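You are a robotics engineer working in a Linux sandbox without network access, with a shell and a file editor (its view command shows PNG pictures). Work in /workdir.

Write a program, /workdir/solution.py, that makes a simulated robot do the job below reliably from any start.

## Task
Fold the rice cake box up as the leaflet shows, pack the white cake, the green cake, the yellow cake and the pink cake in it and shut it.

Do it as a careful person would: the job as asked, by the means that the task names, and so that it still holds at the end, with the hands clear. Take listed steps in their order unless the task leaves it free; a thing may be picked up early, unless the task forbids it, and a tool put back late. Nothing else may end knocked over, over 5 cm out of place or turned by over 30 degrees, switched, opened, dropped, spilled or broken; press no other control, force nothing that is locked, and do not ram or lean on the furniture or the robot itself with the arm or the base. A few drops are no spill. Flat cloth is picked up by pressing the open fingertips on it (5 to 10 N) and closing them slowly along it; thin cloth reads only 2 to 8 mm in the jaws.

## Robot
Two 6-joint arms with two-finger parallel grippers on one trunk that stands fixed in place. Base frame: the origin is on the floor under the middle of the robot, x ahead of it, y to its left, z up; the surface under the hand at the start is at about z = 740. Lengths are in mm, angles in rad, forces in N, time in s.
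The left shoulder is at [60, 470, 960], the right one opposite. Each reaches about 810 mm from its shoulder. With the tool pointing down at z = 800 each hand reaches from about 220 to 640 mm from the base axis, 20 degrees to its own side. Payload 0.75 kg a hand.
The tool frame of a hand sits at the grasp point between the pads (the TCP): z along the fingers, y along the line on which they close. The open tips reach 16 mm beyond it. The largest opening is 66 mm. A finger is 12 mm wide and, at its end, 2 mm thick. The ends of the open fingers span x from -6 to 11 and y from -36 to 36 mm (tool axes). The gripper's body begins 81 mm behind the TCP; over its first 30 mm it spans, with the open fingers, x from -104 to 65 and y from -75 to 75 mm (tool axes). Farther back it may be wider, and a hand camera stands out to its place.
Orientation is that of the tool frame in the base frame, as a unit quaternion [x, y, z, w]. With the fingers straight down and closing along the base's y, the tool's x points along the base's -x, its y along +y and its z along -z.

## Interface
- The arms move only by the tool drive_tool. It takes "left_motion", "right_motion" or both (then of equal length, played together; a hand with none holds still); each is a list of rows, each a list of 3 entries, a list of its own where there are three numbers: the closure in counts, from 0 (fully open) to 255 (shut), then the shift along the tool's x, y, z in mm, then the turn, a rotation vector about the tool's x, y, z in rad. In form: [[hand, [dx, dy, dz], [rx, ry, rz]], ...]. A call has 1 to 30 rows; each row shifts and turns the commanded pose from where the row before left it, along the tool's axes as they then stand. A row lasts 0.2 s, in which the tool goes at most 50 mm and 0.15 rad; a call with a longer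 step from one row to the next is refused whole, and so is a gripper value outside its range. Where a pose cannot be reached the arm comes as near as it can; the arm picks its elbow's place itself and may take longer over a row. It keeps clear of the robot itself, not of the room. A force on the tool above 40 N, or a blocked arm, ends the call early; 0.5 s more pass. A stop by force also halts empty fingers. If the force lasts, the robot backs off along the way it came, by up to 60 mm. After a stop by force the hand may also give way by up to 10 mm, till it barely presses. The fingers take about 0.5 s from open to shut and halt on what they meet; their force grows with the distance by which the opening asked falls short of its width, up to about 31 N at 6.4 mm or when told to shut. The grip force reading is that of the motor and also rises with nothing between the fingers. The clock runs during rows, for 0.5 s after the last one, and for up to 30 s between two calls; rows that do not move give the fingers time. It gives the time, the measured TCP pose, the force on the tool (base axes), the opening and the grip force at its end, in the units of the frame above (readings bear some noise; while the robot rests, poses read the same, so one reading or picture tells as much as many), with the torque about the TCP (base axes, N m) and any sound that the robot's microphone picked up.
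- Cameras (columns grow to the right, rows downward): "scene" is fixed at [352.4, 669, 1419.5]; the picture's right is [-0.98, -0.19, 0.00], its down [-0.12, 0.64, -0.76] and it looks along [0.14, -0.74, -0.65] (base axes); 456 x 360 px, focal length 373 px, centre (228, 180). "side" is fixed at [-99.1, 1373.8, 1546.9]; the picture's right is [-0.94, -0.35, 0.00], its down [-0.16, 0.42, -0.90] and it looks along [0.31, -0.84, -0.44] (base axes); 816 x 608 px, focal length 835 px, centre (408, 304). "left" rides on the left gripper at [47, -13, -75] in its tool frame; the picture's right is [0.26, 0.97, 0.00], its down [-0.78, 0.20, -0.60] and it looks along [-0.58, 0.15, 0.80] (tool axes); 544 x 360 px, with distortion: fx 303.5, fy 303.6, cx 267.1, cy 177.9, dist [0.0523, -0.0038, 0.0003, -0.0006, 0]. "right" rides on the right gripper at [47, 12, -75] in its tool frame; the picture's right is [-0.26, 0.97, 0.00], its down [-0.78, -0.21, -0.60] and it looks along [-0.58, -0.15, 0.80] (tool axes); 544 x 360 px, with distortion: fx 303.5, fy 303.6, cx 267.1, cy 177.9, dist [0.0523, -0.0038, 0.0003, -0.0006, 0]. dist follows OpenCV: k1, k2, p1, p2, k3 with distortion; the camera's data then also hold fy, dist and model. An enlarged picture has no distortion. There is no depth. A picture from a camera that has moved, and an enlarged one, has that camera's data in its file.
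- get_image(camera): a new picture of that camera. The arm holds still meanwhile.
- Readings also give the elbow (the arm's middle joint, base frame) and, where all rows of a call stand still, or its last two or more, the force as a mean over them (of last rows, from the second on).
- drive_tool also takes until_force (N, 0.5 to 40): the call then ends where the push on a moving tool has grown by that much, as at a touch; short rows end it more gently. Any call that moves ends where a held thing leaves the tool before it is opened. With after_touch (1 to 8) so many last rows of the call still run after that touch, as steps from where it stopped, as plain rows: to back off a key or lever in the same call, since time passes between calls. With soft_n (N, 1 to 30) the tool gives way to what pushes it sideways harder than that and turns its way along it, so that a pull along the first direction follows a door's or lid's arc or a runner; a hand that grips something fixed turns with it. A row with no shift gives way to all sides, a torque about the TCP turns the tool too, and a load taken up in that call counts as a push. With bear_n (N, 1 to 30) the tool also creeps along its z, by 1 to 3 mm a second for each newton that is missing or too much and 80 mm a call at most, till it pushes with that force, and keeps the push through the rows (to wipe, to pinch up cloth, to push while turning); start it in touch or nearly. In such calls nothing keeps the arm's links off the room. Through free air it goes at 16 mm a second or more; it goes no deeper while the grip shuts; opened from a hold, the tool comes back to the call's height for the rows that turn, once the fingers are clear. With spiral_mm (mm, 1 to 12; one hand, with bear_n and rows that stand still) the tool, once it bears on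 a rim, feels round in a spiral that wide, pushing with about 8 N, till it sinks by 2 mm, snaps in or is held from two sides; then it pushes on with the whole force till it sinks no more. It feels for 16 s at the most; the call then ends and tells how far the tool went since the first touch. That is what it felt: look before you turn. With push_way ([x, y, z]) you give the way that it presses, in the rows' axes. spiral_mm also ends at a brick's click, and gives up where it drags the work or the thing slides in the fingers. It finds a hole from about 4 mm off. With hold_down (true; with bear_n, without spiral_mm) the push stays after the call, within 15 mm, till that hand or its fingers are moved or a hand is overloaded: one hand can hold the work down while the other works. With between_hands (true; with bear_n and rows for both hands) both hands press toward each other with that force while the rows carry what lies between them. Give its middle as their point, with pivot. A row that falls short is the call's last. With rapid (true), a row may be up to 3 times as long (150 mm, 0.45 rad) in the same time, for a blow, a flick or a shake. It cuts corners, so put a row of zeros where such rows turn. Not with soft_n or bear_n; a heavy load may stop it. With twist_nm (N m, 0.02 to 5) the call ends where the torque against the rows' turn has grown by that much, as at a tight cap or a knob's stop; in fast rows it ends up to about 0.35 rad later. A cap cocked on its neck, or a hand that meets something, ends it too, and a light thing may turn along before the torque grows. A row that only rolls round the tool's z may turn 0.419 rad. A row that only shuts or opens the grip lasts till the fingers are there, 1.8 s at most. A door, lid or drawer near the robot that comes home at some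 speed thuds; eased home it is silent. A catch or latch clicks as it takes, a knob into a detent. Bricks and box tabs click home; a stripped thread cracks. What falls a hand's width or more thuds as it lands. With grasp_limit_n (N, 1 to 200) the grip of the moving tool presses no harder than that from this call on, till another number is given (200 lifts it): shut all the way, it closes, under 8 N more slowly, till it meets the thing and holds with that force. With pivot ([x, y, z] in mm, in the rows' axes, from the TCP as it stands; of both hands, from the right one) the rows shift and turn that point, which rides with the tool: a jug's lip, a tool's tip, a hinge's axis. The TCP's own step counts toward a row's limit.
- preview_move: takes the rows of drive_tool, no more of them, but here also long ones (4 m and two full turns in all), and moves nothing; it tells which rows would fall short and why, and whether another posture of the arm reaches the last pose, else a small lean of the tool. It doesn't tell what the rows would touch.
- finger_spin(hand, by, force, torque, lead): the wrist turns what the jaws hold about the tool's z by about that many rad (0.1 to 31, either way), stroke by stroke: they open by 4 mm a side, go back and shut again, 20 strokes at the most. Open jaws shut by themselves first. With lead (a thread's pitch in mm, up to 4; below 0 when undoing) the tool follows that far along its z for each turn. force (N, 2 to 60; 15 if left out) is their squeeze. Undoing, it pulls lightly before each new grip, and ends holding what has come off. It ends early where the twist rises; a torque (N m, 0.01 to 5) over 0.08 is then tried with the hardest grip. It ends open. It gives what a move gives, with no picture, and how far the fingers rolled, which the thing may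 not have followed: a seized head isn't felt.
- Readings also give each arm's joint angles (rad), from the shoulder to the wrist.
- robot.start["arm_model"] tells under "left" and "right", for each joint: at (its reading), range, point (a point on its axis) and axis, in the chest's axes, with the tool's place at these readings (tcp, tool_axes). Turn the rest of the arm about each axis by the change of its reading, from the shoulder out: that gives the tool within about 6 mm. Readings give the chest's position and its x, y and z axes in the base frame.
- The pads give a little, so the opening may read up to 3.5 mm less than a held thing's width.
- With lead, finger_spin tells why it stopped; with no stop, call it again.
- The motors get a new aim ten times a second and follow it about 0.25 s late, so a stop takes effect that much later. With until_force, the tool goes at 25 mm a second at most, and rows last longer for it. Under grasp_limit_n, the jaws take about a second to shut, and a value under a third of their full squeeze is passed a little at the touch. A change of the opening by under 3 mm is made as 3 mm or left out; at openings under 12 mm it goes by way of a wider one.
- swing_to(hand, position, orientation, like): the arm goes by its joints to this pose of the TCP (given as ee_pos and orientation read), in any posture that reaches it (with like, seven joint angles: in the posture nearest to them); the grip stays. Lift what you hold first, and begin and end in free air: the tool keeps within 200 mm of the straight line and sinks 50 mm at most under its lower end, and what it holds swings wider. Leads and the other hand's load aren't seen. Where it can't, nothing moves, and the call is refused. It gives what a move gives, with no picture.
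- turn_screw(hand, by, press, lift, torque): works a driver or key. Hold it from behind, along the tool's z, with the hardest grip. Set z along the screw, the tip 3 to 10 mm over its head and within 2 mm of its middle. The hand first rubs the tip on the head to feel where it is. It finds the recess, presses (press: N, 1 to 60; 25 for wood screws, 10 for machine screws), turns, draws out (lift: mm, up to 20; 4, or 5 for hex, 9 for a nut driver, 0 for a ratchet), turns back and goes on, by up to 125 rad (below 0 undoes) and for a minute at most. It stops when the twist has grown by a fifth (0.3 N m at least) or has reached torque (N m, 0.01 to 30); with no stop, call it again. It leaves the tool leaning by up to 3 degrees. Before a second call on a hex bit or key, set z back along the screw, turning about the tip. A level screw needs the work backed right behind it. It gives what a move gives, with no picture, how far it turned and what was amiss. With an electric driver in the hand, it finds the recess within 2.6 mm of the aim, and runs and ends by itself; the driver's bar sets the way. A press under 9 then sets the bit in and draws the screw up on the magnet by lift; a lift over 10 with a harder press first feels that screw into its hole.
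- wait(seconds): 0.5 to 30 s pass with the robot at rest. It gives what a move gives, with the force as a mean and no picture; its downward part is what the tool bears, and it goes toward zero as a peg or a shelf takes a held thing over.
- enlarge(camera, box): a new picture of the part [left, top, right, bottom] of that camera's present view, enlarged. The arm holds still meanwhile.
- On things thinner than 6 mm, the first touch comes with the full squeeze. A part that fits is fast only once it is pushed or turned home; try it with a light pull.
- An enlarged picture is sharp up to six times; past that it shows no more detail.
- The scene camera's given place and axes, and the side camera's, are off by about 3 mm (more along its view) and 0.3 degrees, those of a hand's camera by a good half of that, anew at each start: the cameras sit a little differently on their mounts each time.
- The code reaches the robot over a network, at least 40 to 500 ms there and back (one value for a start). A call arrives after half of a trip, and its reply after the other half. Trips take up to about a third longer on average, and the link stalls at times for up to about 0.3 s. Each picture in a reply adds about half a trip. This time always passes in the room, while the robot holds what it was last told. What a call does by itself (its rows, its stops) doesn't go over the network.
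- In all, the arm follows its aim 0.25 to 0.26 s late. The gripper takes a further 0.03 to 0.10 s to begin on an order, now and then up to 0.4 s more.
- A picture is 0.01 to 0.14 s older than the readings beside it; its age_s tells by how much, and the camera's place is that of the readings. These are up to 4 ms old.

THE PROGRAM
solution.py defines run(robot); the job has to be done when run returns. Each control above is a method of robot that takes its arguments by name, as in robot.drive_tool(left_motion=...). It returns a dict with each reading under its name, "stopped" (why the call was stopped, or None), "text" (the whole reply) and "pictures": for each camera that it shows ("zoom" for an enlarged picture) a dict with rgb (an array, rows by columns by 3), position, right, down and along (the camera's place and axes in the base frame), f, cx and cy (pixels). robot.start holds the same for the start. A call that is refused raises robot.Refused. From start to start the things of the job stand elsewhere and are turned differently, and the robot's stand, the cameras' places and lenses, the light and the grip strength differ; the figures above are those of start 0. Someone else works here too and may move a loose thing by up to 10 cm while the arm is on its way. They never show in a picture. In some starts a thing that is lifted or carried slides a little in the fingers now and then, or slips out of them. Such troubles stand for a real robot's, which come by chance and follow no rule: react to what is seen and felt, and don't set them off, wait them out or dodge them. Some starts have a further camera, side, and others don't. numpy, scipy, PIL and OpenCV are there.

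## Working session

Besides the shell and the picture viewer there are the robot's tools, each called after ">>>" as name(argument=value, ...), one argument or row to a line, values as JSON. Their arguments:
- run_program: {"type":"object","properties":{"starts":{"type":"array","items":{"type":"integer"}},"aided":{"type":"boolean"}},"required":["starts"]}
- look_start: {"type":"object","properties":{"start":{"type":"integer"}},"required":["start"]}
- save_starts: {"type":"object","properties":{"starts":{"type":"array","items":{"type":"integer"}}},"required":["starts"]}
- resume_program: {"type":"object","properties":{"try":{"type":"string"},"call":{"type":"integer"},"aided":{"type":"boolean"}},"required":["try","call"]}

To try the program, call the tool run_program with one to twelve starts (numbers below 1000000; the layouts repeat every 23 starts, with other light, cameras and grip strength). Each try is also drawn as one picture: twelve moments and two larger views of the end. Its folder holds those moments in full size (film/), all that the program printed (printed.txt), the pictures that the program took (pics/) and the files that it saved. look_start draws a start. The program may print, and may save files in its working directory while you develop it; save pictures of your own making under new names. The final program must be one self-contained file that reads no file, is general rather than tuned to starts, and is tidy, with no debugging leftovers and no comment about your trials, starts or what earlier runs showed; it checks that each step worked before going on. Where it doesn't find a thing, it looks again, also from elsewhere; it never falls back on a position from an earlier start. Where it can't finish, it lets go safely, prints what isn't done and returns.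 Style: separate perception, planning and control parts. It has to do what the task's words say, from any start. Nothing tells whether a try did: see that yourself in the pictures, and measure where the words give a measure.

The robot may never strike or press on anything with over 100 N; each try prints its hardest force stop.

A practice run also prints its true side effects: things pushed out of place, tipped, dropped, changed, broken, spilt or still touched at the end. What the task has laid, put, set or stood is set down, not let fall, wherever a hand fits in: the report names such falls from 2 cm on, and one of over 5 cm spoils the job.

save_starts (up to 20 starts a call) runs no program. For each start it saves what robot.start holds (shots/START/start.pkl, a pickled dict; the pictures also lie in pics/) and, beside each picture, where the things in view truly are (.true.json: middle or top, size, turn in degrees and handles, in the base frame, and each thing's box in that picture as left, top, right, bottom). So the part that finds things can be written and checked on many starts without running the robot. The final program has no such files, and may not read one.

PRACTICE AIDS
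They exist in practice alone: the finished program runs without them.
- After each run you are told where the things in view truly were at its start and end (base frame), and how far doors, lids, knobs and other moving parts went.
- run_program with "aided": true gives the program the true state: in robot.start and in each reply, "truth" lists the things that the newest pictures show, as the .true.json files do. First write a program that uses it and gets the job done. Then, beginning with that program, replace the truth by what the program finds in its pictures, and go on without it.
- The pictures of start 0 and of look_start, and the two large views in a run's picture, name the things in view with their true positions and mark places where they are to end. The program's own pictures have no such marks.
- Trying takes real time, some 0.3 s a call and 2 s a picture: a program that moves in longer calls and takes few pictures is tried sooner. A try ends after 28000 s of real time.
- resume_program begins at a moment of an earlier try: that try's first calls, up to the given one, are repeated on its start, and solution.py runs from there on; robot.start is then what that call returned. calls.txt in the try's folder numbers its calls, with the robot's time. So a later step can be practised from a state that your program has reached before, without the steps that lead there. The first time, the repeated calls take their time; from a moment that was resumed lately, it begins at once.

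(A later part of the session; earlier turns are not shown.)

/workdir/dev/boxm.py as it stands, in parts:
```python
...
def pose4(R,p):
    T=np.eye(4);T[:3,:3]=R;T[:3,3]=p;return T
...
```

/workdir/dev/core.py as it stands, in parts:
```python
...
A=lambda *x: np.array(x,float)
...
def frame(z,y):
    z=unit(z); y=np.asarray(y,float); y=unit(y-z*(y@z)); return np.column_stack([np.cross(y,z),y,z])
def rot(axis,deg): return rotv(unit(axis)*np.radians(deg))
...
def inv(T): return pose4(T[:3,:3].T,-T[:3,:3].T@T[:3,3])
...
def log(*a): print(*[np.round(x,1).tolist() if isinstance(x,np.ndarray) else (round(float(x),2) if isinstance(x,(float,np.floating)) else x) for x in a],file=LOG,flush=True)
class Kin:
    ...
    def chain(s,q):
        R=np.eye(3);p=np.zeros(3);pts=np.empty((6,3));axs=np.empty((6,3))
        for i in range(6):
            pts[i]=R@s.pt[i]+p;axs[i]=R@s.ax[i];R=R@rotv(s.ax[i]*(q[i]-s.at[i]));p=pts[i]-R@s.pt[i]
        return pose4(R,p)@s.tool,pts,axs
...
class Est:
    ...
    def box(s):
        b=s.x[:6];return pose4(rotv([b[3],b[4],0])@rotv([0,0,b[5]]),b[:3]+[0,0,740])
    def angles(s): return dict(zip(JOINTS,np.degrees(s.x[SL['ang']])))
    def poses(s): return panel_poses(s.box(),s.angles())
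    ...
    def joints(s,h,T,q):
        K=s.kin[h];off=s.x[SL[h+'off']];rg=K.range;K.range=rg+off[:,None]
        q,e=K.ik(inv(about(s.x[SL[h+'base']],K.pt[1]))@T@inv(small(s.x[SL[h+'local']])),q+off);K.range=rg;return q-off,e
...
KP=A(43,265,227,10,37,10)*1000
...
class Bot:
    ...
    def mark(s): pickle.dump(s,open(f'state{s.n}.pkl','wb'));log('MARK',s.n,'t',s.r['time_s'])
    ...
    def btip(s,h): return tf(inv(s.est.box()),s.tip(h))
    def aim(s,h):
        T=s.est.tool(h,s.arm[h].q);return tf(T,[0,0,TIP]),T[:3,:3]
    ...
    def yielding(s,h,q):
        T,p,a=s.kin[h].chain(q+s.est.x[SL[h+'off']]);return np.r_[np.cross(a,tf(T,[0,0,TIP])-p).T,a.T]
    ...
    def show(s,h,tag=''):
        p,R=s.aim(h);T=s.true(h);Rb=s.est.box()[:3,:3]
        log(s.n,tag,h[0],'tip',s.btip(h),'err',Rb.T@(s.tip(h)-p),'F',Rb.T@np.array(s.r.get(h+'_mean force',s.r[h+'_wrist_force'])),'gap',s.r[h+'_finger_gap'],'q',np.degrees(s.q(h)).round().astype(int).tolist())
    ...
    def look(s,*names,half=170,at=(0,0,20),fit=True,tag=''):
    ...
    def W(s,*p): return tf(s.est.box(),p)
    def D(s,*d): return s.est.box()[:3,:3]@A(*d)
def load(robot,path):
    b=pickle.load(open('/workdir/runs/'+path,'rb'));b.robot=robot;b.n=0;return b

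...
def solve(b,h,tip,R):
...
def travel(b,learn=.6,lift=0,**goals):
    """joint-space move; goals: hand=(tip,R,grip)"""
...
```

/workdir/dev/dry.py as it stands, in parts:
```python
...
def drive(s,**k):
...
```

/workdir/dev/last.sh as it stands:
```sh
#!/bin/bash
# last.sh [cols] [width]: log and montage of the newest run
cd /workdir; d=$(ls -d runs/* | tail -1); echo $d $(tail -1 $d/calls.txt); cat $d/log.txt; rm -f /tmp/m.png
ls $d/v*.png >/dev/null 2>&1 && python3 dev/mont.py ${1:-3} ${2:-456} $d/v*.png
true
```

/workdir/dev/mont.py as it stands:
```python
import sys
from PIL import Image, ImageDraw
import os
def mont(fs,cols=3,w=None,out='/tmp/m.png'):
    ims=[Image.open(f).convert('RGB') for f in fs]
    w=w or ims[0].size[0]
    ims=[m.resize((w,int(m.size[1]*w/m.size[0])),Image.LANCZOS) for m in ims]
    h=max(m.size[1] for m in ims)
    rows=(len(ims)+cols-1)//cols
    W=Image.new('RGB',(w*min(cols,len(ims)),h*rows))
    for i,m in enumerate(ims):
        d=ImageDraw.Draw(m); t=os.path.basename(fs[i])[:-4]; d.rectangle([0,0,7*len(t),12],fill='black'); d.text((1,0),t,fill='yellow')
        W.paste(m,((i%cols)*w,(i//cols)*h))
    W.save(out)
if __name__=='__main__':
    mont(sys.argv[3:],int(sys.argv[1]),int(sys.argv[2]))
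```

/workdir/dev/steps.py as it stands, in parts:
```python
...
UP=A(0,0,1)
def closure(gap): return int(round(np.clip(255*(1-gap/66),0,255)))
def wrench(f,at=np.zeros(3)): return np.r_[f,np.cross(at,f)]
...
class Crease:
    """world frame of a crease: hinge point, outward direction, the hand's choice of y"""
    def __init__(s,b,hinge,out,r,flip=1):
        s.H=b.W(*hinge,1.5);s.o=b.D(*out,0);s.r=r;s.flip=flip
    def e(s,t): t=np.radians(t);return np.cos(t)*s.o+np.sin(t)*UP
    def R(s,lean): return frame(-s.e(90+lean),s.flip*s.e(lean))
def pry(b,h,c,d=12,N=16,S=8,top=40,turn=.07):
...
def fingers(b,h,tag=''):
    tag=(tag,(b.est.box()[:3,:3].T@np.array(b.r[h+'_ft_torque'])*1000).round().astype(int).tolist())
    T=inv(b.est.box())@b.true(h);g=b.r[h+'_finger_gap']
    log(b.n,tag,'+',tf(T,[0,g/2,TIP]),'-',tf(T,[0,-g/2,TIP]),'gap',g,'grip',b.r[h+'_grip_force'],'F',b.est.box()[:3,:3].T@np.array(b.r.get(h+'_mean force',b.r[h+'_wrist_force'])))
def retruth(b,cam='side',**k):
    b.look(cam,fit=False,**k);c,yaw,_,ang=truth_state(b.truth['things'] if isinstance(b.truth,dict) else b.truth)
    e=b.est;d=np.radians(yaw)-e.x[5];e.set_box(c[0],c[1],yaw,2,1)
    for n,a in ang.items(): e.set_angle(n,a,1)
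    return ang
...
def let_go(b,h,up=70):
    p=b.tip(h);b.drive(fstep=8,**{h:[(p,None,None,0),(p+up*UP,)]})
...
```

>>> resume_program(
  try="026_start1",
  call=74,
  aided=true,
)

```text
start 1: the program ran to its end; ended at 173 s after 33 calls; force stops 0; side effects: cake box front is still touched; cake box roll is still touched; picture: runs/028_start1/film.png
truly, at the start (base frame, mm): rice cake box middle [379.0, 185.0, 741.0], turned -81.0 degrees; white cake middle [490.0, -224.0, 767.0], turned 96.0 degrees; rice cake box inside top [380.0, 185.0, 743.0], turned -81.0 degrees; green cake middle [477.0, -129.0, 767.0], turned 104.0 degrees; yellow cake middle [395.0, -237.0, 767.0], turned 92.0 degrees; pink cake middle [381.0, -142.0, 767.0], turned 100.0 degrees; cake board middle [436.0, -183.0, 746.0], turned 98.0 degrees; rice cake box right front ear middle [290.0, 59.0, 741.0], turned to -0.0 degrees (shut 90.0, open 0.0); rice cake box wall top middle [246.0, 164.0, 741.0], turned to -0.0 degrees (shut 90.0, open 0.0); rice cake box front wall middle [274.0, 169.0, 741.0], turned to -0.0 degrees (shut 90.0, open 0.0); rice cake box inner wall middle [219.0, 160.0, 741.0], turned to -0.0 degrees (shut 90.0, open 0.0); rice cake box right side middle [396.0, 75.0, 741.0], turned to 0.0 degrees (shut 90.0, open 0.0); rice cake box left front ear middle [255.0, 278.0, 741.0], turned to -0.0 degrees (shut 90.0, open 0.0); rice cake box left side middle [362.0, 295.0, 741.0], turned to 0.0 degrees (shut 90.0, open 0.0); rice cake box right back ear middle [500.0, 92.0, 741.0], turned to 0.0 degrees (shut 90.0, open 0.0); rice cake box back wall middle [484.0, 202.0, 741.0], turned to -0.0 degrees (shut 90.0, open 0.0)
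truly, at the end (base frame, mm): rice cake box middle [376.0, 219.0, 742.0], turned -52.0 degrees; white cake middle [490.0, -224.0, 767.0], turned 96.0 degrees; rice cake box inside top [377.0, 220.0, 743.0], turned -52.0 degrees; green cake middle [477.0, -129.0, 767.0], turned 104.0 degrees; yellow cake middle [395.0, -237.0, 767.0], turned 92.0 degrees; pink cake middle [381.0, -142.0, 767.0], turned 100.0 degrees; rice cake box front wall middle [292.0, 154.0, 741.0], turned to 0.0 degrees (shut 90.0, open 0.0); rice cake box wall top middle [270.0, 137.0, 741.0], turned to 0.0 degrees (shut 90.0, open 0.0); rice cake box inner wall middle [248.0, 120.0, 742.0], turned to 0.3 degrees (shut 90.0, open 0.0); rice cake box right side middle [437.0, 140.0, 762.0], turned to 57.9 degrees (shut 90.0, open 0.0); rice cake box right front ear middle [352.0, 74.0, 762.0], turned to -0.7 degrees (shut 90.0, open 0.0); rice cake box right back ear middle [520.0, 205.0, 763.0], turned to 1.0 degrees (shut 90.0, open 0.0); rice cake box left front ear middle [231.0, 240.0, 765.0], turned to -36.0 degrees (shut 90.0, open 0.0); rice cake box left side middle [322.0, 289.0, 766.0], turned to 86.1 degrees (shut 90.0, open 0.0); rice cake box back wall middle [460.0, 284.0, 742.0], turned to -0.2 degrees (shut 90.0, open 0.0); rice cake box right lid wing middle [604.0, 268.0, 742.0], turned to 0.5 degrees (shut 90.0, open 0.0)
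truly, parts that move: rice cake box right front ear turns from 90 (shut) to 0 (open) degrees: -0 at the start, -9.6 to 0.6 on the way, -0.7 at the end; rice cake box wall top turns from 90 (shut) to 0 (open) degrees: -0 at the start, -0.2 to -0 on the way, 0 at the end; rice cake box front wall turns from 90 (shut) to 0 (open) degrees: -0 at the start, -0 to 0.5 on the way, 0 at the end; rice cake box inner wall turns from 90 (shut) to 0 (open) degrees: -0 at the start, -0 to 0.4 on the way, 0.3 at the end; rice cake box right side turns from 90 (shut) to 0 (open) degrees: 0 at the start, 0 to 109.8 on the way, 57.9 at the end; rice cake box left front ear turns from 90 (shut) to 0 (open) degrees: -0 at the start, -74.3 to -0 on the way, -36 at the end; rice cake box left side turns from 90 (shut) to 0 (open) degrees: 0 at the start, 0 to 159.9 on the way, 86.1 at the end; rice cake box right back ear turns from 90 (shut) to 0 (open) degrees: 0 at the start, 0 to 1.1 on the way, 1 at the end
```

```bash
cd /workdir; dev/last.sh 3 400
```

```text
runs/028_start1 107 172.4 s enlarge
6 ('pinched', [-141, -95, -20]) + [-2.0, 88.7, 26.7] - [-2.0, 86.6, 26.8] gap 2.1 grip 19.9 F [-0.0, 0.7, 1.5]
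11  ('scene',) {'n': 255, 'inl': 248, 'of': 299, 'chi': 1.0} box [392.9, 201.9, 30.1] TRUE [392.0, 202.0, 742.0] 30.0 0 sideL=86(87) sideR=1(1) fearL=-36(-34) bearL=-36(-37)
12  ('left',) {'n': 95, 'inl': 93, 'of': 99, 'chi': 1.5} box [393.1, 202.0, 30.1] TRUE [392.0, 202.0, 742.0] 30.0 0 sideL=86(87) sideR=1(1) fearL=-36(-34) bearL=-36(-36)
13  TRUE [392.0, 202.0, 742.0] 30.0 0 sideL=86 sideR=1 fearL=-36 bearL=-36
MARK 13 t 130.8
16 holding r tip [-108.6, 1.7, 5.5] err [-0.6, 1.8, -0.2] F [0.9, 2.0, 13.8] gap 65.9 q [70, 58, 58, -1, 34, 1]
21 ('touch', [663, 148, 20]) + [31.0, -73.2, 2.5] - [30.6, -136.4, 0.1] gap 63.2 grip 4.2 F [-0.1, -4.7, 10.6]
23 ('shut', [534, -54, -50]) + [31.8, -73.7, 3.1] - [31.7, -136.6, 1.1] gap 63.0 grip 12.3 F [-2.5, 3.8, 17.5]
24 ('pried', [43, -25, 40]) + [35.0, -83.3, 3.4] - [34.7, -90.9, 7.8] gap 8.8 grip 0.0 F [-0.5, 0.7, 6.3]
26  TRUE [388.0, 207.0, 741.0] 32.0 0 sideL=86 sideR=6 fearL=-36 bearR=1
MARK 26 t 157.9
29 ('engaged', [-305, 2, 100]) + [36.1, -69.8, 12.1] - [36.3, -134.8, 0.8] gap 65.9 grip 0.0 F [0.5, -9.8, 0.7]
30 ('over', [-213, -20, 40]) + [35.5, 2.1, 32.7] - [35.3, -63.3, 23.9] gap 65.9 grip 0.2 F [1.9, -10.0, 7.8]
31  TRUE [376.0, 218.0, 741.0] 37.0 0 sideL=86 sideR=110 fearL=-36 fearR=-10 bearL=-36 bearR=1
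33  TRUE [376.0, 219.0, 742.0] 38.0 0 sideL=86 sideR=58 fearL=-36 fearR=-1 bearR=1
MARK 33 t 172.2
```

View /tmp/m.png

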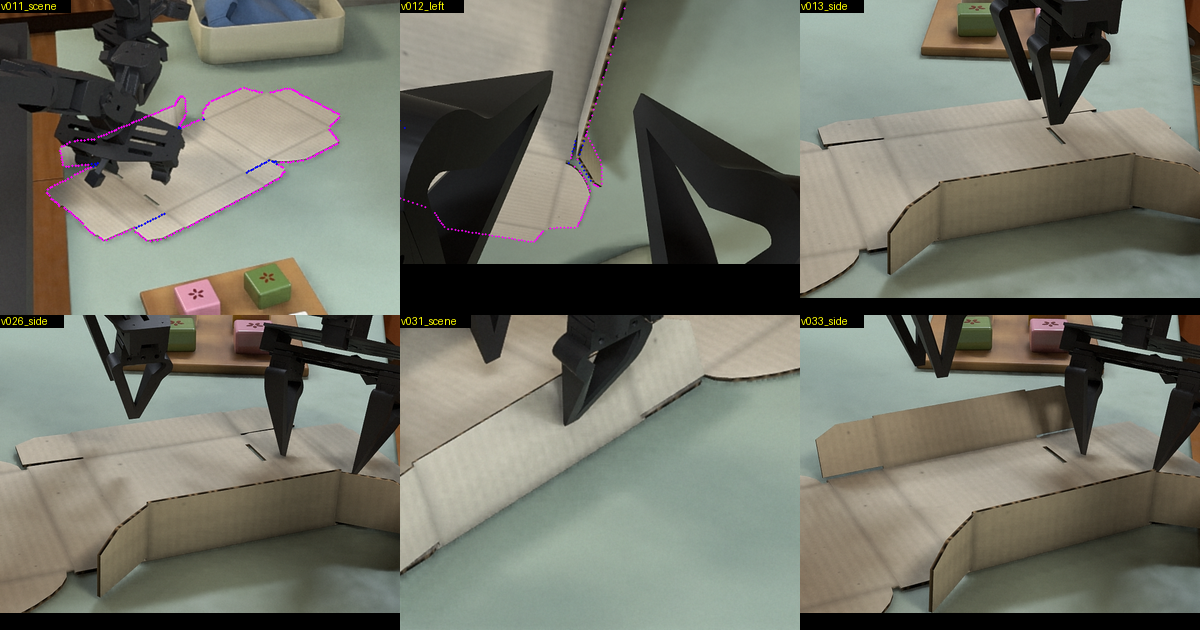

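```bash
cd /workdir
cat >> dev/steps.py <<'EOF'
sind=lambda a:np.sin(np.radians(a));cosd=lambda a:np.cos(np.radians(a))
def clamp_angle(r,d,l): return 94.5+l+np.degrees(np.arcsin(np.clip((d*cosd(l+4.5)-1.5*sind(l+4.5)-1.2)/r,-1,1)))
def clamp_gap(r,d,l):
    t=min(clamp_angle(r,d,l),175);return (d*sind(t)+1.5*cosd(t)+1.5)/max(sind(t-l),.3)
def fold(b,h,c,t0,target=160,lmax=45,dmax=42):
    r=c.r;d=min(dmax,62-r*cosd(t0));a=c.H-d*c.o+1.5*UP;l0=-2 if t0<12 else 0;mid=a+33*c.e(l0)
    L=next((l for l in range(15,lmax) if clamp_angle(r,d,l)>=target),lmax)
    S=13 if t0<3 else 8;N=18 if t0<3 else 13
    pose=lambda l,g,grip=255,n=N,k=1:(a+g/2*c.e(l),c.R(l),grip,wrench(-n*UP,-k*g/2*c.e(l)))
    top=max(r*sind(t0),10)+12
    travel(b,lift=15,**{h:(mid+(top+10)*UP,c.R(l0),0)})
    b.drive(learn=.8,**{h:[(mid+top*UP,)]});b.drive(learn=.8,step=15,**{h:[(mid+6*UP,)]})
    b.drive(step=4,fstep=4,**{h:[(mid,),pose(l0,66,0,10,.3 if t0<12 else 1)]})
    if t0<42:
        s=(r*sind(t0)-1.5*cosd(t0)-1.5)-(d+r*cosd(t0))*sind(l0)
        stuck=lambda l:d*cosd(l)+np.sqrt(max(r*r-(s+3*cosd(l)-d*sind(l)*-1)**2,0))-s*.16
        b.arm[h].grip=255;b.drive(hold=3,grasp_limit_n=4,**{h:[pose(l0,stuck(l0),255,10,.3 if t0<12 else 1)]});fingers(b,h,'touch')
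        b.drive(fstep=4,**{h:[pose(l0,stuck(l0),k=.8)]})
        ls=np.linspace(l0,L,5)
        for la,lb in zip(ls,ls[1:]):
            g=b.r[h+'_finger_gap'];closed=g<stuck(la)-8
            if closed and t0<15: break
            model=(lambda l:clamp_gap(r,d,l)+(g-clamp_gap(r,d,la))*(lb-l)/(lb-la)) if closed else stuck
            b.drive(turn=.06,grasp_limit_n=S,**{h:[pose(l,model(l)) for l in np.linspace(la,lb,4)[1:]]});fingers(b,h,f'l={lb:.0f} stuck {stuck(lb):.0f} clamp {clamp_gap(r,d,lb):.0f}')
    else:
        ge=clamp_gap(r,d,L);K=14
        b.drive(turn=.1,grasp_limit_n=10,**{h:[pose(L*min(1,k/K/.6),66+(ge-66)*k/K,closure(66+(ge-66)*k/K)) for k in range(1,K+1)]});fingers(b,h,f'd={d:.0f} L={L} ge={ge:.0f}')
        b.arm[h].grip=255;b.drive(hold=1,**{h:[(None,)]});fingers(b,h,'clamp')
    b.look('scene',at=tf(inv(b.est.box()),c.H),half=110,fit=False)
    l=np.degrees(np.arctan2(b.aim(h)[1][:,1]@UP*c.flip,b.aim(h)[1][:,1]@c.o*c.flip));g=b.r[h+'_finger_gap']
    b.drive(turn=.149,fstep=8,grasp_limit_n=200,**{h:[pose(l*(1-k),g+(66-g)*k,closure(g+(66-g)*k),8) for k in np.linspace(0,1,8)[1:]]+[(mid+4*UP+2*c.o,c.R(0),0,0),(mid+(r+20)*UP+6*c.o,)]})
EOF
cat > solution.py <<'EOF'
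import sys; sys.path.insert(0,'/workdir/dev')
from steps import *
def run(robot):
    b=load(robot,'028_start1/state33.pkl');e=b.est;h='left'
    let_go(b,'right');b.drive(right=[(A(300,-60,900),)])
    fold(b,h,Crease(b,(10,-86.5),(0,-1),49.3,-1),58);retruth(b);b.mark()
    t0=0
    for i in range(4):
        fold(b,h,Crease(b,(220,82),(0,1),41.6),t0,target=168);t0=retruth(b,at=(200,40,0))['wingL'];b.mark()
        if t0>86: break
EOF
python3 dev/dry.py 2>&1 | tail -12
```

```text
WARN 7 fold 131 left {'stand': 141, 'table': 12, 'arm': 205} q5min 11.0 [ 32.  30. 121. 117.  12. -36.]
!! joint jump left [33.4, 30.3, 114.8, 51.1, 12.2, 30.6] [32.7, 29.9, 118.2, 91.0, 10.7, -9.9]
!! joint jump left [32.0, 30.1, 121.3, 116.6, 12.3, -36.1] [33.8, 30.4, 113.0, 47.9, 12.9, 34.3]
 dry ok
```

```bash
cd /workdir; python3 - <<'EOF'
import re
s=open('dev/steps.py').read()
s=s.replace("s.r=r;s.flip=flip\n","s.r=r;s.flip=flip;s.pitch=0\n")
s=s.replace("return frame(-s.e(90+lean),s.flip*s.e(lean))","return frame(-s.e(90+lean),s.flip*s.e(lean))@rot([0,1,0],s.pitch)")
s=s.replace("def fold(b,h,c,","""def path_cost(b,h,poses):
    try: q=solve(b,h,*poses[0])
    except RuntimeError: return 1e3
    Q=[]
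    for p,R in poses:
        q,e=b.est.joints(h,pose4(R,p-R[:,2]*TIP),q);Q.append(q)
        if e>1: return 1e3
    Q=np.degrees(Q);return max(0,25-np.abs(Q[:,4]).min())*3+max(0,35-Q[:,2].min())*2
def choose_pitch(b,h,c,poses):
    cost={}
    for c.pitch in (0,8,-8,16,-16,24,-24): cost[c.pitch]=path_cost(b,h,poses())+abs(c.pitch)
    c.pitch=min(cost,key=cost.get);log('pitch',c.pitch,cost[c.pitch])
def fold(b,h,c,""")
s=s.replace("    S=13 if t0<3 else 8;","    choose_pitch(b,h,c,lambda:[(a+(33-l*.3)*c.e(l),c.R(l)) for l in np.linspace(0,L,8)]);a=a+5.5*abs(sind(c.pitch))*UP;mid=a+33*c.e(l0)\n    S=13 if t0<3 else 8;")
s=s.replace("-s*.16","-s*.08").replace("(s+3*cosd(l)-d*sind(l)*-1)","(s+1.5*cosd(l)+d*sind(l))")
open('dev/steps.py','w').write(s)
EOF
python3 dev/dry.py 2>&1 | tail -12; grep pitch /tmp/dry/log.txt
```

```text
 dry ok
pitch 16 16
pitch 0 0
pitch 0 0
pitch 0 0
pitch 0 0
```

>>> resume_program(
  try="028_start1",
  call=107,
  aided=true,
)

```text
start 1: the program ran to its end; ended at 250 s after 49 calls; force stops 0; side effects: none; picture: runs/029_start1/film.png
truly, at the start (base frame, mm): rice cake box middle [379.0, 185.0, 741.0], turned -81.0 degrees; white cake middle [490.0, -224.0, 767.0], turned 96.0 degrees; rice cake box inside top [380.0, 185.0, 743.0], turned -81.0 degrees; green cake middle [477.0, -129.0, 767.0], turned 104.0 degrees; yellow cake middle [395.0, -237.0, 767.0], turned 92.0 degrees; pink cake middle [381.0, -142.0, 767.0], turned 100.0 degrees; cake board middle [436.0, -183.0, 746.0], turned 98.0 degrees; rice cake box right front ear middle [290.0, 59.0, 741.0], turned to -0.0 degrees (shut 90.0, open 0.0); rice cake box wall top middle [246.0, 164.0, 741.0], turned to -0.0 degrees (shut 90.0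, open 0.0); rice cake box front wall middle [274.0, 169.0, 741.0], turned to -0.0 degrees (shut 90.0, open 0.0); rice cake box inner wall middle [219.0, 160.0, 741.0], turned to -0.0 degrees (shut 90.0, open 0.0); rice cake box right side middle [396.0, 75.0, 741.0], turned to 0.0 degrees (shut 90.0, open 0.0); rice cake box left front ear middle [255.0, 278.0, 741.0], turned to -0.0 degrees (shut 90.0, open 0.0); rice cake box left side middle [362.0, 295.0, 741.0], turned to 0.0 degrees (shut 90.0, open 0.0); rice cake box right back ear middle [500.0, 92.0, 741.0], turned to 0.0 degrees (shut 90.0, open 0.0); rice cake box back wall middle [484.0, 202.0, 741.0], turned to -0.0 degrees (shut 90.0, open 0.0)
truly, at the end (base frame, mm): rice cake box middle [381.0, 226.0, 742.0], turned -55.0 degrees; white cake middle [490.0, -224.0, 767.0], turned 96.0 degrees; rice cake box inside top [382.0, 227.0, 743.0], turned -55.0 degrees; green cake middle [477.0, -129.0, 767.0], turned 104.0 degrees; yellow cake middle [395.0, -237.0, 767.0], turned 92.0 degrees; pink cake middle [381.0, -142.0, 767.0], turned 100.0 degrees; rice cake box left lid wing middle [496.0, 430.0, 742.0], turned to 1.9 degrees (shut 90.0, open 0.0); rice cake box lid middle [551.0, 345.0, 741.0], turned to 0.0 degrees (shut 90.0, open 0.0); rice cake box left back ear middle [404.0, 370.0, 765.0], turned to -35.7 degrees (shut 90.0, open 0.0); rice cake box lid flap middle [630.0, 400.0, 742.0], turned to 0.5 degrees (shut 90.0, open 0.0); rice cake box back wall middle [468.0, 287.0, 742.0], turned to -0.0 degrees (shut 90.0, open 0.0); rice cake box right lid wing middle [611.0, 264.0, 742.0], turned to 0.9 degrees (shut 90.0, open 0.0); rice cake box right front ear middle [346.0, 88.0, 765.0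], turned to -0.9 degrees (shut 90.0, open 0.0); rice cake box left side middle [330.0, 299.0, 766.0], turned to 85.5 degrees (shut 90.0, open 0.0); rice cake box right back ear middle [521.0, 211.0, 765.0], turned to -0.9 degrees (shut 90.0, open 0.0); blue shorts middle [620.0, 641.0, 777.0], its own corners (two of the hem, then the upper outer ends) [[609.0, 596.0, 745.0], [739.0, 605.0, 745.0], [738.0, 709.0, 750.0], [590.0, 735.0, 746.0]], the middle of its top edge [695.0, 662.0, 745.0], 18% lying open
truly, parts that move: rice cake box right front ear turns from 90 (shut) to 0 (open) degrees: -0 at the start, -9.6 to 0.6 on the way, -0.9 at the end; rice cake box wall top turns from 90 (shut) to 0 (open) degrees: -0 at the start, -0.2 to -0 on the way, -0 at the end; rice cake box front wall turns from 90 (shut) to 0 (open) degrees: -0 at the start, -0 to 0.5 on the way, 0.3 at the end; rice cake box inner wall turns from 90 (shut) to 0 (open) degrees: -0 at the start, -0 to 0.4 on the way, 0.3 at the end; rice cake box right side turns from 90 (shut) to 0 (open) degrees: 0 at the start, 0 to 137.3 on the way, 76.5 at the end; rice cake box left front ear turns from 90 (shut) to 0 (open) degrees: -0 at the start, -36.1 to -0 on the way, -35.9 at the end; rice cake box left side turns from 90 (shut) to 0 (open) degrees: 0 at the start, 0 to 87.6 on the way, 85.5 at the end; rice cake box right back ear turns from 90 (shut) to 0 (open) degrees: 0 at the start, -3.8 to 1.1 on the way, -0.9 at the end
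```

```bash
cd /workdir; dev/last.sh 4 330
```

```text
runs/029_start1 156 249.8 s enlarge
pitch 16 16
7 ('d=36 L=34 ge=15', [-162, 101, 20]) + [12.5, -51.5, 6.6] - [11.1, -68.6, 18.2] gap 20.8 grip 5.0 F [1.6, -8.8, 9.6]
8 ('clamp', [-244, 13, 150]) + [12.1, -56.0, 11.4] - [11.7, -61.1, 14.8] gap 6.1 grip 8.7 F [-0.8, -5.4, 11.4]
9  TRUE [370.0, 232.0, 741.0] 36.0 0 sideL=86 sideR=136 fearR=-4 bearL=-36 bearR=-4
11  TRUE [371.0, 234.0, 741.0] 37.0 0 sideL=86 sideR=76 fearR=-1 bearL=-36 bearR=-1
MARK 11 t 193.4
pitch 0 0
16 ('touch', [-306, -107, 20]) + [220.2, 118.5, 1.7] - [220.4, 64.4, 3.5] gap 54.2 grip 7.7 F [-2.1, 2.4, 10.4]
18  TRUE [370.0, 235.0, 742.0] 37.0 0 sideL=86 fearR=-1 bearL=-36 bearR=-1 wingL=1
20  TRUE [373.0, 231.0, 742.0] 36.0 0 sideL=86 fearR=-1 bearL=-36 bearR=-1 wingL=1
MARK 20 t 207.8
pitch 0 0
25 ('touch', [-471, -53, -20]) + [219.0, 119.8, 1.8] - [219.1, 65.3, 3.7] gap 54.6 grip 8.9 F [-2.6, 1.7, 11.3]
27  TRUE [373.0, 232.0, 742.0] 36.0 0 sideL=86 fearR=-1 bearL=-36 bearR=-1 wingL=2
29  TRUE [374.0, 231.0, 742.0] 36.0 0 sideL=86 fearR=-1 bearL=-36 bearR=-1 wingL=2
MARK 29 t 220.6
pitch 0 0
34 ('touch', [-323, -87, -40]) + [220.1, 117.7, 1.7] - [219.6, 65.4, 3.1] gap 52.3 grip 9.5 F [-5.7, 4.8, 13.1]
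36  TRUE [374.0, 232.0, 742.0] 36.0 0 sideL=86 fearR=-1 bearL=-36 bearR=-1 wingL=2
38  TRUE [378.0, 228.0, 742.0] 35.0 0 sideL=86 fearR=-1 bearL=-36 bearR=-1 wingL=1
MARK 38 t 232.8
pitch 0 0
43 ('touch', [-253, -30, -30]) + [219.4, 117.8, 2.0] - [219.6, 62.6, 3.7] gap 55.2 grip 10.8 F [-4.0, 3.1, 11.8]
45 ('l=10 stuck 61 clamp 19', [-737, 28, -310]) + [220.1, 116.0, 13.0] - [220.0, 62.4, 3.8] gap 54.4 grip 12.1 F [-5.7, 6.1, 20.2]
46 ('l=22 stuck 60 clamp 15', [-194, -120, -120]) + [216.9, 91.1, 12.1] - [217.5, 67.2, 3.7] gap 25.4 grip 0.0 F [-0.4, 1.1, 11.1]
47  TRUE [376.0, 231.0, 742.0] 35.0 0 sideL=86 fearR=-1 bearL=-36 bearR=-1 wingL=2
49  TRUE [381.0, 226.0, 742.0] 35.0 0 sideL=86 fearR=-1 bearL=-36 bearR=-1 wingL=2 wingR=1
MARK 49 t 249.5
```

View /tmp/m.png

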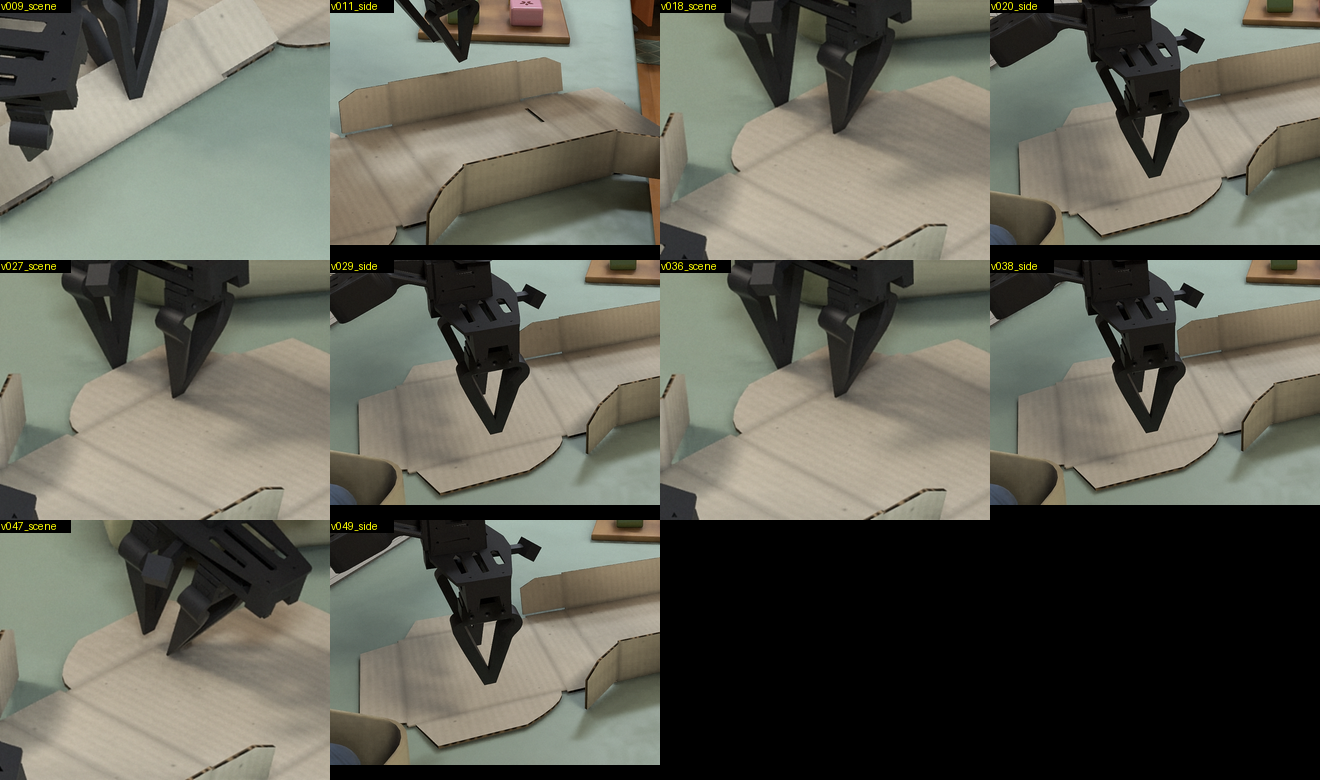

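```bash
cd /workdir; cat > solution.py <<'EOF'
import sys; sys.path.insert(0,'/workdir/dev')
from steps import *
def probe(b,h,pts,R,d):
    out=[]
    for p in pts:
        b.drive(step=4,hold=1,**{h:[(p,R,255)]});J=b.yielding(h,b.arm[h].q);e=b.q(h)-b.arm[h].q
        out.append((e[0]*KP[0]/(J[:3,0]@d),b.btip(h)))
    return out
def run(robot):
    b=load(robot,'026_start1/state13.pkl');e=b.est;h='left'
    R=frame(b.D(0,-.5,-1),b.D(0,1,0));res={}
    for z in (66,40):
        b.drive(left=[(b.W(0,125,80),R,255),(b.W(0,112,z),)])
        res[z]=probe(b,h,[b.W(0,v,z) for v in (100,88,78,68,58)],R,b.D(0,1,0))
        if z==40: b.look('side',at=(0,66,20),half=110,fit=False)
    for (f0,_),(f,p) in zip(res[66],res[40]): log('side',f0,f,f-f0,p)
    b.drive(left=[(b.W(0,112,44),),(b.W(0,125,80),)]);R=frame(b.D(0,-.5,-1),b.D(0,1,0))
    for z in (66,25):
        b.drive(left=[(b.W(115,140,80),R,255),(b.W(115,140,z),)])
        res[z]=probe(b,h,[b.W(115,v,z) for v in (128,112,100,88,76,64)],R,b.D(0,1,0))
        if z==25: b.look('side',at=(80,66,20),half=110,fit=False)
    for (f0,_),(f,p) in zip(res[66],res[25]): log('ear',f0,f,f-f0,p)
    b.drive(left=[(b.W(115,130,25),),(b.W(115,130,80),)]);retruth(b,at=(80,66,20));b.mark()
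EOF
python3 dev/dry.py 2>&1 | tail -5
```

```text
 dry ok
```

>>> resume_program(
  try="026_start1",
  call=74,
  aided=true,
)

```text
start 1: the program ran to its end; ended at 163 s after 31 calls; force stops 0; side effects: cake box is still touched; picture: runs/030_start1/film.png
truly, at the start (base frame, mm): rice cake box middle [379.0, 185.0, 741.0], turned -81.0 degrees; white cake middle [490.0, -224.0, 767.0], turned 96.0 degrees; rice cake box inside top [380.0, 185.0, 743.0], turned -81.0 degrees; green cake middle [477.0, -129.0, 767.0], turned 104.0 degrees; yellow cake middle [395.0, -237.0, 767.0], turned 92.0 degrees; pink cake middle [381.0, -142.0, 767.0], turned 100.0 degrees; cake board middle [436.0, -183.0, 746.0], turned 98.0 degrees; rice cake box right front ear middle [290.0, 59.0, 741.0], turned to -0.0 degrees (shut 90.0, open 0.0); rice cake box wall top middle [246.0, 164.0, 741.0], turned to -0.0 degrees (shut 90.0, open 0.0); rice cake box front wall middle [274.0, 169.0, 741.0], turned to -0.0 degrees (shut 90.0, open 0.0); rice cake box inner wall middle [219.0, 160.0, 741.0], turned to -0.0 degrees (shut 90.0, open 0.0); rice cake box right side middle [396.0, 75.0, 741.0], turned to 0.0 degrees (shut 90.0, open 0.0); rice cake box left front ear middle [255.0, 278.0, 741.0], turned to -0.0 degrees (shut 90.0, open 0.0); rice cake box left side middle [362.0, 295.0, 741.0], turned to 0.0 degrees (shut 90.0, open 0.0); rice cake box right back ear middle [500.0, 92.0, 741.0], turned to 0.0 degrees (shut 90.0, open 0.0); rice cake box back wall middle [484.0, 202.0, 741.0], turned to -0.0 degrees (shut 90.0, open 0.0)
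truly, at the end (base frame, mm): rice cake box middle [385.0, 164.0, 741.0], turned -79.0 degrees; white cake middle [490.0, -224.0, 767.0], turned 96.0 degrees; rice cake box inside top [386.0, 165.0, 743.0], turned -79.0 degrees; green cake middle [477.0, -129.0, 767.0], turned 104.0 degrees; yellow cake middle [395.0, -237.0, 767.0], turned 92.0 degrees; pink cake middle [381.0, -142.0, 767.0], turned 100.0 degrees; rice cake box right side middle [406.0, 55.0, 742.0], turned to 1.0 degrees (shut 90.0, open 0.0); rice cake box left back ear middle [472.0, 268.0, 766.0], turned to 4.5 degrees (shut 90.0, open 0.0); rice cake box front wall middle [280.0, 144.0, 742.0], turned to 0.1 degrees (shut 90.0, open 0.0); rice cake box right front ear middle [300.0, 35.0, 742.0], turned to 0.1 degrees (shut 90.0, open 0.0); rice cake box back wall middle [489.0, 185.0, 742.0], turned to 0.1 degrees (shut 90.0, open 0.0); rice cake box left side middle [368.0, 250.0, 766.0], turned to 87.6 degrees (shut 90.0, open 0.0); rice cake box wall top middle [253.0, 139.0, 742.0], turned to -0.1 degrees (shut 90.0, open 0.0); rice cake box right back ear middle [509.0, 76.0, 742.0], turned to 1.0 degrees (shut 90.0, open 0.0); rice cake box left lid wing middle [572.0, 303.0, 742.0], turned to 0.1 degrees (shut 90.0, open 0.0); rice cake box inner wall middle [226.0, 134.0, 742.0], turned to -0.0 degrees (shut 90.0, open 0.0)
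truly, parts that move: rice cake box right front ear turns from 90 (shut) to 0 (open) degrees: -0 at the start, -0 to 0.1 on the way, 0.1 at the end; rice cake box wall top turns from 90 (shut) to 0 (open) degrees: -0 at the start, -0.1 to -0 on the way, -0.1 at the end; rice cake box front wall turns from 90 (shut) to 0 (open) degrees: -0 at the start, -0 to 0.2 on the way, 0.1 at the end; rice cake box inner wall turns from 90 (shut) to 0 (open) degrees: -0 at the start, -0 to -0 on the way, -0 at the end; rice cake box right side turns from 90 (shut) to 0 (open) degrees: 0 at the start, 0 to 1.1 on the way, 1 at the end; rice cake box left front ear turns from 90 (shut) to 0 (open) degrees: -0 at the start, -36.1 to -0 on the way, -36 at the end; rice cake box left side turns from 90 (shut) to 0 (open) degrees: 0 at the start, 0 to 125.7 on the way, 87.6 at the end; rice cake box right back ear turns from 90 (shut) to 0 (open) degrees: 0 at the start, 0 to 1.1 on the way, 1 at the end
```

```bash
cd /workdir; dev/last.sh 4 330
```

```text
runs/030_start1 105 162.8 s enlarge
13  TRUE [385.0, 165.0, 741.0] 11.0 0 sideL=126 sideR=1 fearL=-36 bearL=-36 bearR=1
side 1.5 1.52 0.03 [2.4, 102.9, 41.3]
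side 1.04 0.57 -0.47 [0.8, 89.5, 39.9]
side 1.34 0.71 -0.63 [1.2, 80.0, 39.7]
side 0.83 0.53 -0.3 [1.2, 70.1, 39.9]
side 0.67 1.35 0.68 [1.9, 61.6, 39.6]
29  TRUE [385.0, 165.0, 741.0] 11.0 0 sideL=92 sideR=1 bearL=35 bearR=1
ear 0.28 -0.04 -0.32 [114.5, 128.2, 23.6]
ear -0.07 0.3 0.36 [115.9, 113.1, 24.7]
ear 0.17 0.41 0.25 [116.1, 101.7, 25.4]
ear 0.21 0.46 0.25 [115.0, 90.4, 23.8]
ear 0.42 0.67 0.25 [116.1, 79.1, 24.3]
ear 0.32 0.68 0.36 [116.5, 67.0, 24.2]
31  TRUE [385.0, 164.0, 741.0] 11.0 0 sideL=88 sideR=1 bearL=4 bearR=1
MARK 31 t 162.5
```

```bash
cd /workdir
cat >> dev/steps.py <<'EOF'
def ear(b,name,top=158,h='left',rho=45,back=95):
    P=b.est.poses();s=1 if name[-1]=='L' else -1;f=-1 if name[0]=='f' else 1;S=P['side'+name[-1]]
    up=S[:3,1]*s;n=S[:3,2];H=tf(S,[f*78.2,s*(86.5+30),1.5]);a0=b.est.angles()[name]
    e=lambda a:f*S[:3,0]*cosd(a)+n*sind(a)
    best=None
    for flip in(1,-1):
        poses=[(H+rho*e(a),frame(-up,flip*e(a+90))) for a in np.linspace(a0,top,12)]
        c=path_cost(b,h,poses)
        if c<1e3: c+=np.abs(solve(b,h,*poses[0])-b.arm[h].q)[5]
        if best is None or c<best[0]: best=(c,flip)
    flip=best[1];pose=lambda a,z=0:(H+rho*e(a)+z*up,frame(-up,flip*e(a+90)))
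    travel(b,lift=10,**{h:(*pose(a0,45),closure(36))});b.drive(learn=.8,**{h:[pose(a0,28)]});b.drive(step=15,learn=.6,**{h:[pose(a0)]})
    b.arm[h].grip=255;b.drive(hold=2,grasp_limit_n=200,**{h:[(None,)]});g=b.r[h+'_finger_gap']
    b.drive(turn=.149,hold=1,**{h:[pose(a) for a in np.linspace(a0,top,22)[1:]]});b.show(h,f'{name} gap {g}')
    b.look('scene',at=tf(inv(b.est.box()),H),half=130,fit=False)
    b.drive(turn=.149,**{h:[pose(a) for a in np.linspace(top,back,9)[1:]]})
    b.arm[h].grip=closure(30);b.drive(learn=.6,**{h:[(None,),(None,),pose(back,45)]})
EOF
cat > solution.py <<'EOF'
import sys; sys.path.insert(0,'/workdir/dev')
from steps import *
def run(robot):
    b=load(robot,'029_start1/state49.pkl');e=b.est;h='left'
    b.drive(left=[(b.aim(h)[0]+50*UP,)])
    for n in ('bearL','fearL','fearR','bearR'):
        ear(b,n);retruth(b,half=220);b.mark()
EOF
python3 dev/dry.py 2>&1 | tail -12
```

```text
 dry ok
```

>>> resume_program(
  try="029_start1",
  call=156,
  aided=true,
)

```text
start 1: the program ran to its end; ended at 335 s after 39 calls; force stops 0; side effects: none; picture: runs/031_start1/film.png
truly, at the start (base frame, mm): rice cake box middle [379.0, 185.0, 741.0], turned -81.0 degrees; white cake middle [490.0, -224.0, 767.0], turned 96.0 degrees; rice cake box inside top [380.0, 185.0, 743.0], turned -81.0 degrees; green cake middle [477.0, -129.0, 767.0], turned 104.0 degrees; yellow cake middle [395.0, -237.0, 767.0], turned 92.0 degrees; pink cake middle [381.0, -142.0, 767.0], turned 100.0 degrees; cake board middle [436.0, -183.0, 746.0], turned 98.0 degrees; rice cake box right front ear middle [290.0, 59.0, 741.0], turned to -0.0 degrees (shut 90.0, open 0.0); rice cake box wall top middle [246.0, 164.0, 741.0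], turned to -0.0 degrees (shut 90.0, open 0.0); rice cake box front wall middle [274.0, 169.0, 741.0], turned to -0.0 degrees (shut 90.0, open 0.0); rice cake box inner wall middle [219.0, 160.0, 741.0], turned to -0.0 degrees (shut 90.0, open 0.0); rice cake box right side middle [396.0, 75.0, 741.0], turned to 0.0 degrees (shut 90.0, open 0.0); rice cake box left front ear middle [255.0, 278.0, 741.0], turned to -0.0 degrees (shut 90.0, open 0.0); rice cake box left side middle [362.0, 295.0, 741.0], turned to 0.0 degrees (shut 90.0, open 0.0); rice cake box right back ear middle [500.0, 92.0, 741.0], turned to 0.0 degrees (shut 90.0, open 0.0); rice cake box back wall middle [484.0, 202.0, 741.0], turned to -0.0 degrees (shut 90.0, open 0.0)
truly, at the end (base frame, mm): rice cake box middle [391.0, 242.0, 742.0], turned -42.0 degrees; white cake middle [490.0, -224.0, 767.0], turned 96.0 degrees; rice cake box inside top [392.0, 244.0, 743.0], turned -42.0 degrees; green cake middle [477.0, -129.0, 767.0], turned 104.0 degrees; yellow cake middle [395.0, -237.0, 767.0], turned 92.0 degrees; pink cake middle [381.0, -142.0, 767.0], turned 100.0 degrees; rice cake box right back ear middle [495.0, 259.0, 772.0], turned to 80.7 degrees (shut 90.0, open 0.0); rice cake box right side middle [460.0, 180.0, 765.0], turned to 74.9 degrees (shut 90.0, open 0.0); rice cake box back wall middle [461.0, 321.0, 742.0], turned to -0.1 degrees (shut 90.0, open 0.0); rice cake box left back ear middle [399.0, 343.0, 768.0], turned to 83.8 degrees (shut 90.0, open 0.0); rice cake box right lid wing middle [606.0, 332.0, 742.0], turned to 0.9 degrees (shut 90.0, open 0.0); rice cake box right front ear middle [384.0, 137.0, 773.0], turned to 81.5 degrees (shut 90.0, open 0.0);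 rice cake box lid middle [529.0, 397.0, 741.0], turned to 0.1 degrees (shut 90.0, open 0.0); rice cake box left side middle [325.0, 301.0, 766.0], turned to 86.4 degrees (shut 90.0, open 0.0); rice cake box left front ear middle [289.0, 219.0, 768.0], turned to 76.7 degrees (shut 90.0, open 0.0); rice cake box front wall middle [320.0, 163.0, 742.0], turned to 0.7 degrees (shut 90.0, open 0.0)
truly, parts that move: rice cake box right front ear turns from 90 (shut) to 0 (open) degrees: -0 at the start, -3.7 to 153.6 on the way, 81.5 at the end; rice cake box wall top turns from 90 (shut) to 0 (open) degrees: -0 at the start, -0 to -0 on the way, -0 at the end; rice cake box front wall turns from 90 (shut) to 0 (open) degrees: -0 at the start, -0 to 0.9 on the way, 0.7 at the end; rice cake box inner wall turns from 90 (shut) to 0 (open) degrees: -0 at the start, -0 to 0.3 on the way, 0.3 at the end; rice cake box right side turns from 90 (shut) to 0 (open) degrees: 0 at the start, 0 to 137.3 on the way, 74.9 at the end; rice cake box left front ear turns from 90 (shut) to 0 (open) degrees: -0 at the start, -36.2 to 145.1 on the way, 76.7 at the end; rice cake box left side turns from 90 (shut) to 0 (open) degrees: 0 at the start, 0 to 86.8 on the way, 86.4 at the end; rice cake box right back ear turns from 90 (shut) to 0 (open) degrees: 0 at the start, -3.8 to 152.1 on the way, 80.7 at the end
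```

```bash
cd /workdir; dev/last.sh 4 330
```

```text
runs/031_start1 195 334.3 s enlarge
7 bearL gap 1.9 l tip [38.9, 73.8, 34.2] err [2.4, 1.7, 1.5] F [3.4, -4.7, -0.9] gap 1.9 q [24, 18, 124, 8, 35, -99]
8  TRUE [379.0, 230.0, 742.0] 34.0 0 sideL=87 sideR=75 fearL=-36 bearL=157 bearR=-1 wingL=2
11  TRUE [378.0, 229.0, 742.0] 34.0 0 sideL=86 sideR=75 fearL=-36 bearL=84 bearR=-1 wingL=2 wingR=1
MARK 11 t 272.4
17 fearL gap 1.9 l tip [-35.1, 66.0, 35.2] err [1.4, -5.7, 2.6] F [2.0, -4.9, -3.5] gap 1.9 q [36, 15, 129, 7, 33, 50]
18  TRUE [379.0, 250.0, 744.0] 47.0 2 back=2 sideL=87 sideR=75 fearL=145 fearR=-1 bearL=84 bearR=-1
21  TRUE [380.0, 255.0, 741.0] 46.0 0 sideL=86 sideR=75 fearL=77 fearR=-1 bearL=84 bearR=-1
MARK 21 t 296.0
26 fearR gap 1.9 l tip [-33.0, -81.1, 37.4] err [3.4, -3.2, 2.6] F [-2.8, 9.2, 1.2] gap 1.9 q [38, 45, 74, 3, 77, -70]
27  TRUE [392.0, 254.0, 743.0] 42.0 1 back=1 sideL=86 sideR=76 fearL=77 fearR=154 bearL=84 bearR=-1
30  TRUE [391.0, 254.0, 742.0] 42.0 0 sideL=86 sideR=76 fearL=77 fearR=82 bearL=84 bearR=-1
MARK 30 t 314.7
35 bearR gap 1.9 l tip [35.6, -78.6, 37.6] err [-0.9, -0.9, 2.8] F [-2.2, 9.9, 2.4] gap 1.9 q [31, 48, 68, 1, 80, 55]
36  TRUE [389.0, 242.0, 744.0] 48.0 1 back=-1 sideL=86 sideR=75 fearL=77 fearR=82 bearL=84 bearR=152 wingR=1
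39  TRUE [391.0, 242.0, 742.0] 48.0 0 front=1 sideL=86 sideR=75 fearL=77 fearR=82 bearL=84 bearR=81 wingR=1
MARK 39 t 334.0
```

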